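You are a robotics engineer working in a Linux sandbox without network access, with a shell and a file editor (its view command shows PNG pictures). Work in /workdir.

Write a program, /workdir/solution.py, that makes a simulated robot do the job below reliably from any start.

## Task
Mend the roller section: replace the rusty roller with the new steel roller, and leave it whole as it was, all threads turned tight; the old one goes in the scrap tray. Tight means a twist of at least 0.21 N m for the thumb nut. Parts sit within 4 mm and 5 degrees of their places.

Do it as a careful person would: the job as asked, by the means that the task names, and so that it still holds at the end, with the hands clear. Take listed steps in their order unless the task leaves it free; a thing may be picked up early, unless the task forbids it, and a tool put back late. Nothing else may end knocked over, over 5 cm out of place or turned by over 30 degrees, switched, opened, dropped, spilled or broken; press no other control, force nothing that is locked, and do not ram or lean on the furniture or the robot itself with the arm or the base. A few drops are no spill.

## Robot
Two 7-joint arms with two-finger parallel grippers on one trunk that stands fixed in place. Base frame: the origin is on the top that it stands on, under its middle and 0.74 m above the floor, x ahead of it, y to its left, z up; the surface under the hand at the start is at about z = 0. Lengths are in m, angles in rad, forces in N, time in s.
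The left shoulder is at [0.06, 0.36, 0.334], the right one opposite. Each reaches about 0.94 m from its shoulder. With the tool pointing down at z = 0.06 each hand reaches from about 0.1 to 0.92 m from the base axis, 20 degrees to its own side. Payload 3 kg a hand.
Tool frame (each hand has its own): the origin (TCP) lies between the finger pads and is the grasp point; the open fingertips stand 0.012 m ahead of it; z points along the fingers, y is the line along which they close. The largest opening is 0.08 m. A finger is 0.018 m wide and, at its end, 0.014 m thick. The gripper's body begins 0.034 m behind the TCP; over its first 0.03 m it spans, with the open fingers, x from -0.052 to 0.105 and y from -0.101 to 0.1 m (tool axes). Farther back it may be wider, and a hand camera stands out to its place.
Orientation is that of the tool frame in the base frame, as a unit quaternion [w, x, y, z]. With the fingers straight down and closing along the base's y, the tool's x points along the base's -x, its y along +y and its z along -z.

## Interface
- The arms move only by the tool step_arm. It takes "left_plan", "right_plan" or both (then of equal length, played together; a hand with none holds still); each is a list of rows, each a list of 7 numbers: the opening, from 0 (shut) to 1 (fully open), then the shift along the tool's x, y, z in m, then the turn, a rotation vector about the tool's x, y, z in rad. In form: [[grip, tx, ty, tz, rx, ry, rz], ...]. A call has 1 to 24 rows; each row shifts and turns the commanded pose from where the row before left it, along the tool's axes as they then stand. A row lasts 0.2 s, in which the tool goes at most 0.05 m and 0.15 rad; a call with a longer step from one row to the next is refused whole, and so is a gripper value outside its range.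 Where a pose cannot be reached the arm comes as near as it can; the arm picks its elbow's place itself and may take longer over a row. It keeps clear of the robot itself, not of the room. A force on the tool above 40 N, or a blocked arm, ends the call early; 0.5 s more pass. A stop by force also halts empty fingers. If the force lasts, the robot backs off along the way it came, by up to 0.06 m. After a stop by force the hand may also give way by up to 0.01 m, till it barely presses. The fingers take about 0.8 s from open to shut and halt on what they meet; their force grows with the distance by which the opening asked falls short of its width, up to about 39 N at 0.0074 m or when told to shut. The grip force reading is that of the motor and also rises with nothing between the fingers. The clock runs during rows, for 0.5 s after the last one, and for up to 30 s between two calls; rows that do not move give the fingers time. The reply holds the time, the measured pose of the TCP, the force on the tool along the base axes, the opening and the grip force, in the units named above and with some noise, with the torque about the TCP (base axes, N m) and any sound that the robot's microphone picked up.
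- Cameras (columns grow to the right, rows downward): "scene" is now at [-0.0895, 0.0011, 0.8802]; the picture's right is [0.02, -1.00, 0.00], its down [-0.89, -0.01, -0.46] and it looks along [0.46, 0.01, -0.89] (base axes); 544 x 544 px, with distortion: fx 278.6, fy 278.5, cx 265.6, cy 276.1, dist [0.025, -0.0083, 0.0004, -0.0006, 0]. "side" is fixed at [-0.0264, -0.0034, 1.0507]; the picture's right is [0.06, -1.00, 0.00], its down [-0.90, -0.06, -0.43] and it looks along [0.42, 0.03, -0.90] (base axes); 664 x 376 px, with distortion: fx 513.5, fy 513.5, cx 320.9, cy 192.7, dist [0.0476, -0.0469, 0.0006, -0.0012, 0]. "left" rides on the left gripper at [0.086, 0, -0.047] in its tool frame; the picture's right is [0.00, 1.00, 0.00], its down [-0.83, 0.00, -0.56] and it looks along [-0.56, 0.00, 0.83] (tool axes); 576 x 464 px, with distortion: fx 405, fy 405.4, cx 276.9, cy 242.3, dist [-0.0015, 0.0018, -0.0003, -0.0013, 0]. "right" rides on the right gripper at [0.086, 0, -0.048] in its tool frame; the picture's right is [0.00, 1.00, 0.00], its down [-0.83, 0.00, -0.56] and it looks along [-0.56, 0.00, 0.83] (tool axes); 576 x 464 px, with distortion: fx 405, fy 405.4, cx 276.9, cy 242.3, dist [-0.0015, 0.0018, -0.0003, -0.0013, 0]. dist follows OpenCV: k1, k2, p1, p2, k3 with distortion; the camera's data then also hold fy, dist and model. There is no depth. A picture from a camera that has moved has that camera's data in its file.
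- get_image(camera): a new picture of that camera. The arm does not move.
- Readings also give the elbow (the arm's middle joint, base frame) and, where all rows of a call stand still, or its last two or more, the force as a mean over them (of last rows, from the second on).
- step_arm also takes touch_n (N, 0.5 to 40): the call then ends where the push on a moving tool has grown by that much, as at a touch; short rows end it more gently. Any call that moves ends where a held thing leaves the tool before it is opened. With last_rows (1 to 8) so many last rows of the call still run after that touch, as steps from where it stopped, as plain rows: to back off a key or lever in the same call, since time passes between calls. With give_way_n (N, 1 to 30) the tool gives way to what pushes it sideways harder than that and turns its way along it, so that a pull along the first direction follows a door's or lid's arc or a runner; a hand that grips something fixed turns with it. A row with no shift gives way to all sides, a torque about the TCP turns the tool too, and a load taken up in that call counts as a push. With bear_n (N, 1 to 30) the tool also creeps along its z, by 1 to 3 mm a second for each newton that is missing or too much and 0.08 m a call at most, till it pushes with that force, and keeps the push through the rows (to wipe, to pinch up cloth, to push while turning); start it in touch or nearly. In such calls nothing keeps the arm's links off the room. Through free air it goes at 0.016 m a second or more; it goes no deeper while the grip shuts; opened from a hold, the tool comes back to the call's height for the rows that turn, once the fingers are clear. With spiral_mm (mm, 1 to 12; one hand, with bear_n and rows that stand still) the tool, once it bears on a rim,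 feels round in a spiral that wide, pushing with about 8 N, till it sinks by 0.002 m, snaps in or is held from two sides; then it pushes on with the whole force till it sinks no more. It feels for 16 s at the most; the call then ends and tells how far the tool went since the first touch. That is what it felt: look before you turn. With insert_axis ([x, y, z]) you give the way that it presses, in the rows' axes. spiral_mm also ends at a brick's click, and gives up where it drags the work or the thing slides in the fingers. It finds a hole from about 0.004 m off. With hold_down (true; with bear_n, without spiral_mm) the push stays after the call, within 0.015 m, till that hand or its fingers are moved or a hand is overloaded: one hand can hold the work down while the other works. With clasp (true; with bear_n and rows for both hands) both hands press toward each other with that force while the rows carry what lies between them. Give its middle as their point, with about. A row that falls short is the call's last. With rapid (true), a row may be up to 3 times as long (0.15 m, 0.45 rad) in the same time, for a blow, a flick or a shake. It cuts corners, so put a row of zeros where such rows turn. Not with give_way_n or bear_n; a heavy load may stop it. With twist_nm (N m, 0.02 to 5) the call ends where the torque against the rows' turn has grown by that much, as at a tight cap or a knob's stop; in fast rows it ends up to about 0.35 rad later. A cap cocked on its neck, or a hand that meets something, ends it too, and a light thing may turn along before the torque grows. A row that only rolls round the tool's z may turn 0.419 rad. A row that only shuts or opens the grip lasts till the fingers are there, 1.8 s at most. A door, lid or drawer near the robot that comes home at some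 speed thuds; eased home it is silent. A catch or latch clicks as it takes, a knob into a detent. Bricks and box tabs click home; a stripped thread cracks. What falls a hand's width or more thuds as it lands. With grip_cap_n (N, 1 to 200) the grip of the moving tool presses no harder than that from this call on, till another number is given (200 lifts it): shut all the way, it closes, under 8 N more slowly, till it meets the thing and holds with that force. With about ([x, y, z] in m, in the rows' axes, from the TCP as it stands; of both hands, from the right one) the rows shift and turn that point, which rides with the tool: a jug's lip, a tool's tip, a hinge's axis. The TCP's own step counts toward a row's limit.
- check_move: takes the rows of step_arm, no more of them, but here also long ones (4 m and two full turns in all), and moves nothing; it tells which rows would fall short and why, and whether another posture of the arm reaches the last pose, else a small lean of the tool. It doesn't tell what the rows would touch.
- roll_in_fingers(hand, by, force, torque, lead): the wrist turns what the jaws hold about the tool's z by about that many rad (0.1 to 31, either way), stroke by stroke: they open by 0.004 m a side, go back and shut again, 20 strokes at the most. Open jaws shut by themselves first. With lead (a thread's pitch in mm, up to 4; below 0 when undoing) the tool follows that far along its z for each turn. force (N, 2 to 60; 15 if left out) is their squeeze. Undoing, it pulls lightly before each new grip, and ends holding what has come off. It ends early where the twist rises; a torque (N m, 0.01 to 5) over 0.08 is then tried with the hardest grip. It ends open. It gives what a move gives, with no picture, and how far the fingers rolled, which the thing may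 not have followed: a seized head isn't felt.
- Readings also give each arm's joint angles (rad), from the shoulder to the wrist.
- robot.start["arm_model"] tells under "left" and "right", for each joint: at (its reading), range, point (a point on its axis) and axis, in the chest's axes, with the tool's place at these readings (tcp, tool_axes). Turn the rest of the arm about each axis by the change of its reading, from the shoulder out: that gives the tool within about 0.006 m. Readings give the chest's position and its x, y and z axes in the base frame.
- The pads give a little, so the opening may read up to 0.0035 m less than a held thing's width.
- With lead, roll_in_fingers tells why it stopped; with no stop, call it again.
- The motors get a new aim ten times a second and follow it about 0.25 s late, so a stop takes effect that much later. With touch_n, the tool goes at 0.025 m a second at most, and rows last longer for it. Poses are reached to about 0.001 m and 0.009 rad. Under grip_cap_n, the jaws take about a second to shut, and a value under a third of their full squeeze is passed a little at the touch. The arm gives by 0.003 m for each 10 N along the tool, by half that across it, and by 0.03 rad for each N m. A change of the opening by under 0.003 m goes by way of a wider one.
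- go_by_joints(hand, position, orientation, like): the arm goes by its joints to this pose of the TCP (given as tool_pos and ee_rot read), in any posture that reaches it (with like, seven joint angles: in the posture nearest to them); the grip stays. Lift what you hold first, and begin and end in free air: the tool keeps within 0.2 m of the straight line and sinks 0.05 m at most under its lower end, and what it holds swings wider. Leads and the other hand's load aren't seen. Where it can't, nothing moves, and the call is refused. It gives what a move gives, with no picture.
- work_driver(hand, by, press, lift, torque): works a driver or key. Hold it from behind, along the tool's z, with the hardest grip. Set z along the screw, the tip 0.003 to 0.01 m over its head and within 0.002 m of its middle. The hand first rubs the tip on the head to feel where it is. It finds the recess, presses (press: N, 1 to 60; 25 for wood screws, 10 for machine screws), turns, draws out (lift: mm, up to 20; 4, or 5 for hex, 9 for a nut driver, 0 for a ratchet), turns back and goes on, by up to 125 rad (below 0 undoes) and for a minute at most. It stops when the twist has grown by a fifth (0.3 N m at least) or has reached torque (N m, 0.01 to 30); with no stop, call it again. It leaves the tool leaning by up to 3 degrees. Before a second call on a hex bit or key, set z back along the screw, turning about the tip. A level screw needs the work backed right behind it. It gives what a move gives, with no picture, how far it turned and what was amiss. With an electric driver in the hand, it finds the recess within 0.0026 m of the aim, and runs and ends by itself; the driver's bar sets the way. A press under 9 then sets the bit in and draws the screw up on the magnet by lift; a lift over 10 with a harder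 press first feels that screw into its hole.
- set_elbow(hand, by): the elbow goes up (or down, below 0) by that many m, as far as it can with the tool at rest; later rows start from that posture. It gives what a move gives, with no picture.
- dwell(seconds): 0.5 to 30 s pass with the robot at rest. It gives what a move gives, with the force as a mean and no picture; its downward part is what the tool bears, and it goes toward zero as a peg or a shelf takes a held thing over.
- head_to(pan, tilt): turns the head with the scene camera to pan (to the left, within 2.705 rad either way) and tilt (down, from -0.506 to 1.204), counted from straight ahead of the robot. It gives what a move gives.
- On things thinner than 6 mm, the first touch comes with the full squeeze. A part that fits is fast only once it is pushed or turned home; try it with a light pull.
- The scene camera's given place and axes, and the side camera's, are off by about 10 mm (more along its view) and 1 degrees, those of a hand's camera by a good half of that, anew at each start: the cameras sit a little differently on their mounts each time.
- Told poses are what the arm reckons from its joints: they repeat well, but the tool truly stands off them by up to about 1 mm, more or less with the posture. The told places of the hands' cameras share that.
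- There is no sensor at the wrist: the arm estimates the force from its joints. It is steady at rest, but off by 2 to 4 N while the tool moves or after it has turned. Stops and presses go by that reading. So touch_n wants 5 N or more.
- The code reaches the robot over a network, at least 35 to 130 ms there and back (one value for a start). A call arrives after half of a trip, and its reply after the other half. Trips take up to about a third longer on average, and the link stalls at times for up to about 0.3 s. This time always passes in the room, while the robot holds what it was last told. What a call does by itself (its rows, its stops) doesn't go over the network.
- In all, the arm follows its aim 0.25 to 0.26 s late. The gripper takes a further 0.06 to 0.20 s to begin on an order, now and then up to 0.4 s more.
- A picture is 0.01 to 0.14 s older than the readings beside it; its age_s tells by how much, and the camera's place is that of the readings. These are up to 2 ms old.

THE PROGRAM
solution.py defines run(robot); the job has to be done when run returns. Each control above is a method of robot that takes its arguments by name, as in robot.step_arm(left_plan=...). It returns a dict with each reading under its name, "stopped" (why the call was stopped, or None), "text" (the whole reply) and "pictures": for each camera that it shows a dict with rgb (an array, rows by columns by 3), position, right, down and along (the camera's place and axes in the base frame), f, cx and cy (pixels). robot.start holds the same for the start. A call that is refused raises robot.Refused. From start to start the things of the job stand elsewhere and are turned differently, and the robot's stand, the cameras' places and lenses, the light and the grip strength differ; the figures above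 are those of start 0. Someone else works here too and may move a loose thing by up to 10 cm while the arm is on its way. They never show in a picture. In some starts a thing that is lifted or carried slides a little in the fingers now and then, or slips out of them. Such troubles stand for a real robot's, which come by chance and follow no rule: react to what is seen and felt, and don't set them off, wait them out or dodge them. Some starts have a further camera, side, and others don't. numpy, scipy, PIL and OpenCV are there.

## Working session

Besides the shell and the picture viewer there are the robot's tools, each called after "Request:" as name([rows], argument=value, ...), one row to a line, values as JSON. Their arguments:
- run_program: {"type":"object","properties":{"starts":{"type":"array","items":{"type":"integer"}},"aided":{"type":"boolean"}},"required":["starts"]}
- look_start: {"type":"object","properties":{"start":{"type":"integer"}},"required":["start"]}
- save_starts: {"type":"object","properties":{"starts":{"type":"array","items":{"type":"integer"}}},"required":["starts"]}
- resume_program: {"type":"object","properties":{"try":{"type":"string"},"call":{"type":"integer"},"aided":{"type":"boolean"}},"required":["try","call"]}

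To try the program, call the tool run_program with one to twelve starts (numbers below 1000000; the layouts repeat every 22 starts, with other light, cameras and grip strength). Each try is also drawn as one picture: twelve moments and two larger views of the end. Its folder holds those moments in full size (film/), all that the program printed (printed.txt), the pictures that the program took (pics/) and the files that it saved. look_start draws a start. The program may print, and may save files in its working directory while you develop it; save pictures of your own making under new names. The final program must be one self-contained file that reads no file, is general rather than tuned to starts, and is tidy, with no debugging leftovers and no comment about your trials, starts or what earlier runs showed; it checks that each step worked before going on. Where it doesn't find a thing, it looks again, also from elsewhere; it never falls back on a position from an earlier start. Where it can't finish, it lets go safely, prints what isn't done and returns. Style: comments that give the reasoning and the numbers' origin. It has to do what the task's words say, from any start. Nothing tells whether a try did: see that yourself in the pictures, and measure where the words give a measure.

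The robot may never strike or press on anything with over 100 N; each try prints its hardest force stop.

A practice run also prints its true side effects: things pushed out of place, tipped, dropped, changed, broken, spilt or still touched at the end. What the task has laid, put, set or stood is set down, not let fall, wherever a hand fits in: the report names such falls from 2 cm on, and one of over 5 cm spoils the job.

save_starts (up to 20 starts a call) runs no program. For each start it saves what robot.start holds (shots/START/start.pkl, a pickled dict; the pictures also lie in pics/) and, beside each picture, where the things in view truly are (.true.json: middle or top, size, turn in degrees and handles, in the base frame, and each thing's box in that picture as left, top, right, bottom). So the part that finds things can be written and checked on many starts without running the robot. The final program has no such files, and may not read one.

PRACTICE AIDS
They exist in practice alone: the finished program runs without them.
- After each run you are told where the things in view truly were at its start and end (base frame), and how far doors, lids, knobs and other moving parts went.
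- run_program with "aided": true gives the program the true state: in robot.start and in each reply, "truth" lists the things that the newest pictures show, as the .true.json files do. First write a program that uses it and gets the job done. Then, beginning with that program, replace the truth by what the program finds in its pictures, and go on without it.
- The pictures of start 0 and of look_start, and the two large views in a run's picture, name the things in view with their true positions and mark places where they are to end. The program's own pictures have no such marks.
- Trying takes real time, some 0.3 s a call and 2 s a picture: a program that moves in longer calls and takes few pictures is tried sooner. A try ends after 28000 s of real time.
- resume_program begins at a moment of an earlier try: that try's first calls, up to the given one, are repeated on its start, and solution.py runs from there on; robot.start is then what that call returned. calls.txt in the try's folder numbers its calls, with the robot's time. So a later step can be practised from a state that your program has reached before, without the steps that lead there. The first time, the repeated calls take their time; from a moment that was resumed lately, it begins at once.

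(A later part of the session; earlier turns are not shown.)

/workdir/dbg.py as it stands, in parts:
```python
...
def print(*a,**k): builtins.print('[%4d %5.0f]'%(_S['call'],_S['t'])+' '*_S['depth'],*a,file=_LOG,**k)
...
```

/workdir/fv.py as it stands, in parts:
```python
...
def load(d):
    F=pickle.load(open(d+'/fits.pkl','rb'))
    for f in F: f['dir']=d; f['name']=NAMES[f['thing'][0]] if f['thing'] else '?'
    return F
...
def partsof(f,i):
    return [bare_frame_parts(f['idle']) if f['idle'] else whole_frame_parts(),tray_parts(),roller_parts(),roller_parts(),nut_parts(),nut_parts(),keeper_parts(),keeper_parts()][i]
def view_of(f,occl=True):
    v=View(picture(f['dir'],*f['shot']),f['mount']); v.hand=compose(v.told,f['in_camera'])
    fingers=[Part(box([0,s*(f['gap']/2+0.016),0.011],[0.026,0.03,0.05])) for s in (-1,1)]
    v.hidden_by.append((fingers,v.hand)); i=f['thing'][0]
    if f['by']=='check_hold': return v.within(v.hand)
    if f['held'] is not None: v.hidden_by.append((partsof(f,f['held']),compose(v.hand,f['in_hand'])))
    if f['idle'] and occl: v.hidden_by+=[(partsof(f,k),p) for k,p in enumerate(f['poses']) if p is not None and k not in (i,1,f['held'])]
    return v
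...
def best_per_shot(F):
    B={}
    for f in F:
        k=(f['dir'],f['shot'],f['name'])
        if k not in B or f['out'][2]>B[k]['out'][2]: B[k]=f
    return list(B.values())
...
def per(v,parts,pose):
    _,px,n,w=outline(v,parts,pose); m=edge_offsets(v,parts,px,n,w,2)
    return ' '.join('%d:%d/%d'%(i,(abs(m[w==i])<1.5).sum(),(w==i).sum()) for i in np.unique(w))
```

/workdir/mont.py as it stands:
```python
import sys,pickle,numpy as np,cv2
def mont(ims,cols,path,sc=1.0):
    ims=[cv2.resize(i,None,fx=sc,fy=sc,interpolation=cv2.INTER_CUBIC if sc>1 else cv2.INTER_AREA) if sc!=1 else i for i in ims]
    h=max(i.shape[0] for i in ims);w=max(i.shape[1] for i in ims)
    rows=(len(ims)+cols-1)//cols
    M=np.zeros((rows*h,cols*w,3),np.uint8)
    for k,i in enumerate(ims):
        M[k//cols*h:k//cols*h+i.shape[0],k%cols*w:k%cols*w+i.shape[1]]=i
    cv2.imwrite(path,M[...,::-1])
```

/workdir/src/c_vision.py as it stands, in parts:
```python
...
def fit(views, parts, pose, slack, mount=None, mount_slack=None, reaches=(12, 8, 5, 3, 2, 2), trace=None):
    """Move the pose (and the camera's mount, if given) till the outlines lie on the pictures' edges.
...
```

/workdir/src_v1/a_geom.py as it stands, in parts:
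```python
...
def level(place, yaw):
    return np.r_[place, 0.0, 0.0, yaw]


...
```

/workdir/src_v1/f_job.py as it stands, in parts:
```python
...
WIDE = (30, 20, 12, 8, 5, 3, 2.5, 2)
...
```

```bash
cd /workdir; cat kin.py | head -70; grep -n "check_move" runs/015_start11/calls.txt | sed -n 1,3p | cut -c1-300
```

```text
import numpy as np, pickle
from scipy.spatial.transform import Rotation as Rot
def rv(a,t):
    K=np.array([[0,-a[2],a[1]],[a[2],0,-a[0]],[-a[1],a[0],0]])
    return np.eye(3)+np.sin(t)*K+(1-np.cos(t))*K@K
class Kin:
    def __init__(s,start,side):
        m=start['arm_model'][side]
        c=np.array(start['chest position'])
        s.at=np.array(m['at']); s.rng=np.array(m['range'])
        s.pt=np.array(m['point'])+c; s.ax=np.array(m['axis']); s.ax/=np.linalg.norm(s.ax,axis=1)[:,None]
        s.tcp=np.array(m['tcp'])+c; s.R0=np.array(m['tool_axes']).T
    def fk(s,q):
        R=np.eye(3);t=np.zeros(3);P=[];A=[]
        for i in range(7):
            P.append(R@s.pt[i]+t);A.append(R@s.ax[i])
            Q=rv(s.ax[i],q[i]-s.at[i])
            t=t+R@(s.pt[i]-Q@s.pt[i]);R=R@Q
        return R@s.tcp+t,R@s.R0,np.array(P),np.array(A)
    def ik(s,p,R,q0,margin=0.05,n=100,pull=None):
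        q=np.array(q0,float)
        lo,hi=s.rng[:,0]+margin,s.rng[:,1]-margin
        for k in range(n):
            t,Q,P,A=s.fk(q)
            e=np.r_[p-t,0.3*Rot.from_matrix(R@Q.T).as_rotvec()]
            if np.linalg.norm(e)<2e-4: return q,0
            J=np.vstack([np.cross(A,t-P).T,0.3*A.T])
            free=np.ones(7)
            for _ in range(3):
                Jf=J*free
                d=Jf.T@np.linalg.solve(Jf@Jf.T+1e-4*np.eye(6),e)
                bad=((q<=lo)&(d<0))|((q>=hi)&(d>0))
                if not bad.any():break
                free[bad]=0
            d*=min(1,0.4/np.abs(d).max())
            q=np.clip(q+d,lo,hi)
        return q,np.linalg.norm(e)
13:13 38.1 s check_move
16:16 47.0 s check_move
19:19 51.4 s check_move
```

```bash
cd /workdir; grep -n -i -E "droop|hold|tilt" runs/01[123]*/log.txt runs/01[123]*/printed.txt | cut -c1-190 | head -30; for s in 0 1 4 11 12 19; do grep -m1 "grasp thumb" runs/015_start$s/log.txt | awk -v s=$s '{print s, $NF}'; done
cat > t17.py <<'E'
from fv import *
for s in (0,1,4,11,12):
    for f in best_per_shot(load('runs/015_start%d'%s)):
        if f['by']=='check_hold' and f['name'] in('old','new') and f['shot'][0]<440:
            v=view_of(f); parts=partsof(f,2); R=[]
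            for sh in (0,.006,-.006):
                R.append(fit([v],parts,level([f['guess'][0]+sh,0,-.005],0),[.005,.0005,.002,0,.03,.003],reaches=WIDE))
            p,_,q=max(R,key=lambda r:r[2]); print(s,f['shot'],f['name'],'%.2f'%q,(p*1000).round(1),per(v,parts,p),[round(r[2],2) for r in R])
E
python3 t17.py
```

```text
runs/013_start1/log.txt:11:[ 0.1825  0.2129  0.0637 -0.0025 -0.0032  1.3254] 0.0396 {'name': 'steel roller', 'centre': [0.201, 0.289, 0.044], 'size': [0.236, 0.04, 0.04], 'yaw': -104.0, 'til
runs/013_start1/log.txt:12:[ 0.1881  0.2057  0.0828 -0.0007  0.0056  1.327 ] 0.0396 {'name': 'steel roller', 'centre': [0.207, 0.28, 0.057], 'size': [0.236, 0.04, 0.04], 'yaw': -104.0, 'tilt
runs/013_start1/log.txt:13:[ 0.1896  0.2061  0.0643  0.004  -0.0209  1.3226] 0.0396 {'name': 'steel roller', 'centre': [0.209, 0.283, 0.044], 'size': [0.236, 0.04, 0.04], 'yaw': -104.0, 'til
runs/013_start1/log.txt:15:{'name': 'steel roller', 'centre': [0.202, 0.291, 0.028], 'size': [0.236, 0.04, 0.04], 'yaw': -104.0, 'tilt': 1, 'foot_top_z': [0.008, 0.048]}
runs/013_start13/log.txt:8:[0.248  0.3703 0.064  0.0018 0.0035 4.102 ] 0.0395 {'name': 'steel roller', 'centre': [0.219, 0.329, 0.06], 'size': [0.236, 0.04, 0.04], 'yaw': -125.0, 'tilt': 0, 
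runs/013_start13/log.txt:9:[ 0.2589  0.3695  0.0823 -0.0001 -0.0045  4.0948] 0.0395 {'name': 'steel roller', 'centre': [0.23, 0.329, 0.079], 'size': [0.236, 0.04, 0.04], 'yaw': -126.0, 'tilt
runs/013_start13/log.txt:10:[0.2582 0.3715 0.0636 0.0001 0.0045 4.102 ] 0.0395 {'name': 'steel roller', 'centre': [0.23, 0.33, 0.059], 'size': [0.236, 0.04, 0.04], 'yaw': -125.0, 'tilt': 0, 
runs/013_start13/log.txt:12:{'name': 'steel roller', 'centre': [0.22, 0.328, 0.028], 'size': [0.236, 0.04, 0.04], 'yaw': -125.0, 'tilt': 0, 'foot_top_z': [0.008, 0.048]}
runs/013_start13/log.txt:17:[0.257  0.3821 0.0622 0.0027 0.0008 4.1038] 0.0395 {'name': 'steel roller', 'centre': [0.22, 0.329, 0.054], 'size': [0.236, 0.04, 0.04], 'yaw': -125.0, 'tilt': 2,
runs/013_start13/log.txt:18:[ 0.2664  0.3818  0.0829  0.0018 -0.0009  4.1038] 0.0395 {'name': 'steel roller', 'centre': [0.23, 0.329, 0.075], 'size': [0.236, 0.04, 0.04], 'yaw': -125.0, 'til
runs/013_start13/log.txt:19:[ 0.2681  0.3827  0.0642 -0.0018  0.0009  4.093 ] 0.0395 {'name': 'steel roller', 'centre': [0.23, 0.33, 0.055], 'size': [0.236, 0.04, 0.04], 'yaw': -126.0, 'tilt
runs/013_start13/log.txt:21:{'name': 'steel roller', 'centre': [0.22, 0.329, 0.028], 'size': [0.236, 0.04, 0.04], 'yaw': -125.0, 'tilt': 0, 'foot_top_z': [0.008, 0.048]}
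0 38.8
1 44.6
4 43.2
11 33.0
12 38.6
19 42.0
0 (282, 'left') old 0.98 [36.6 -0.1 -4.9 -0.  -3.3  1.3] 0:50/50 2:50/50 3:64/64 5:88/95 [np.float64(0.98), np.float64(0.98), np.float64(0.6)]
0 (325, 'right') new 0.82 [  2.8   0.1  -7.2   0.  -11.8   6.1] 0:89/92 2:68/94 [np.float64(0.81), np.float64(0.82), np.float64(0.82)]
0 (361, 'right') new 0.90 [  32.     0.2    1.9    0.  -102.7   -2.5] 0:64/64 2:47/64 3:60/60 5:53/60 [np.float64(0.9), np.float64(0.35), np.float64(0.55)]
0 (399, 'right') new 0.96 [34.8  0.4 -5.1  0.   3.9  1.7] 0:57/57 2:57/57 3:64/64 5:63/73 [np.float64(0.96), np.float64(0.52), np.float64(0.62)]
0 (434, 'right') new 0.96 [34.6  0.4 -6.2  0.   1.3  3.3] 0:58/58 2:58/58 3:62/62 5:60/70 [np.float64(0.96), np.float64(0.53), np.float64(0.96)]
1 (267, 'left') old 0.97 [36.   0.1 -5.  -0.   8.6  4.2] 0:52/52 2:50/50 3:64/64 5:85/95 [np.float64(0.97), np.float64(0.97), np.float64(0.62)]
1 (350, 'right') new 0.98 [33.6  0.6 -4.8  0.  -3.6  0.8] 0:63/65 2:63/65 3:59/59 5:56/58 [np.float64(0.98), np.float64(0.98), np.float64(0.58)]
1 (386, 'right') new 0.98 [34.5  0.4 -4.3 -0.   1.6 -4.8] 0:62/63 2:61/63 3:59/59 5:60/63 [np.float64(0.98), np.float64(0.58), np.float64(0.62)]
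1 (423, 'right') new 0.99 [34.   0.5 -5.2  0.   0.  -2.9] 0:63/64 2:64/65 3:59/59 5:58/59 [np.float64(0.99), np.float64(0.59), np.float64(0.66)]
4 (265, 'left') old 0.93 [34.8  0.  -5.6 -0.   4.1  2.7] 0:56/56 2:56/56 3:55/55 5:62/82 [np.float64(0.93), np.float64(0.54), np.float64(0.93)]
11 (316, 'left') old 0.94 [36.8  0.1 -5.3  0.  -2.6 -0.6] 0:47/47 2:49/49 3:57/57 5:65/81 [np.float64(0.94), np.float64(0.94), np.float64(0.58)]
11 (331, 'left') old 0.92 [36.8  0.1 -5.2 -0.  -3.4 -0.2] 0:47/47 2:49/49 3:57/57 5:59/81 [np.float64(0.92), np.float64(0.49), np.float64(0.92)]
12 (278, 'left') old 0.98 [35.4  0.1 -4.5  0.   5.3  1.6] 0:61/61 2:61/61 3:68/68 5:60/66 [np.float64(0.98), np.float64(0.65), np.float64(0.58)]
```

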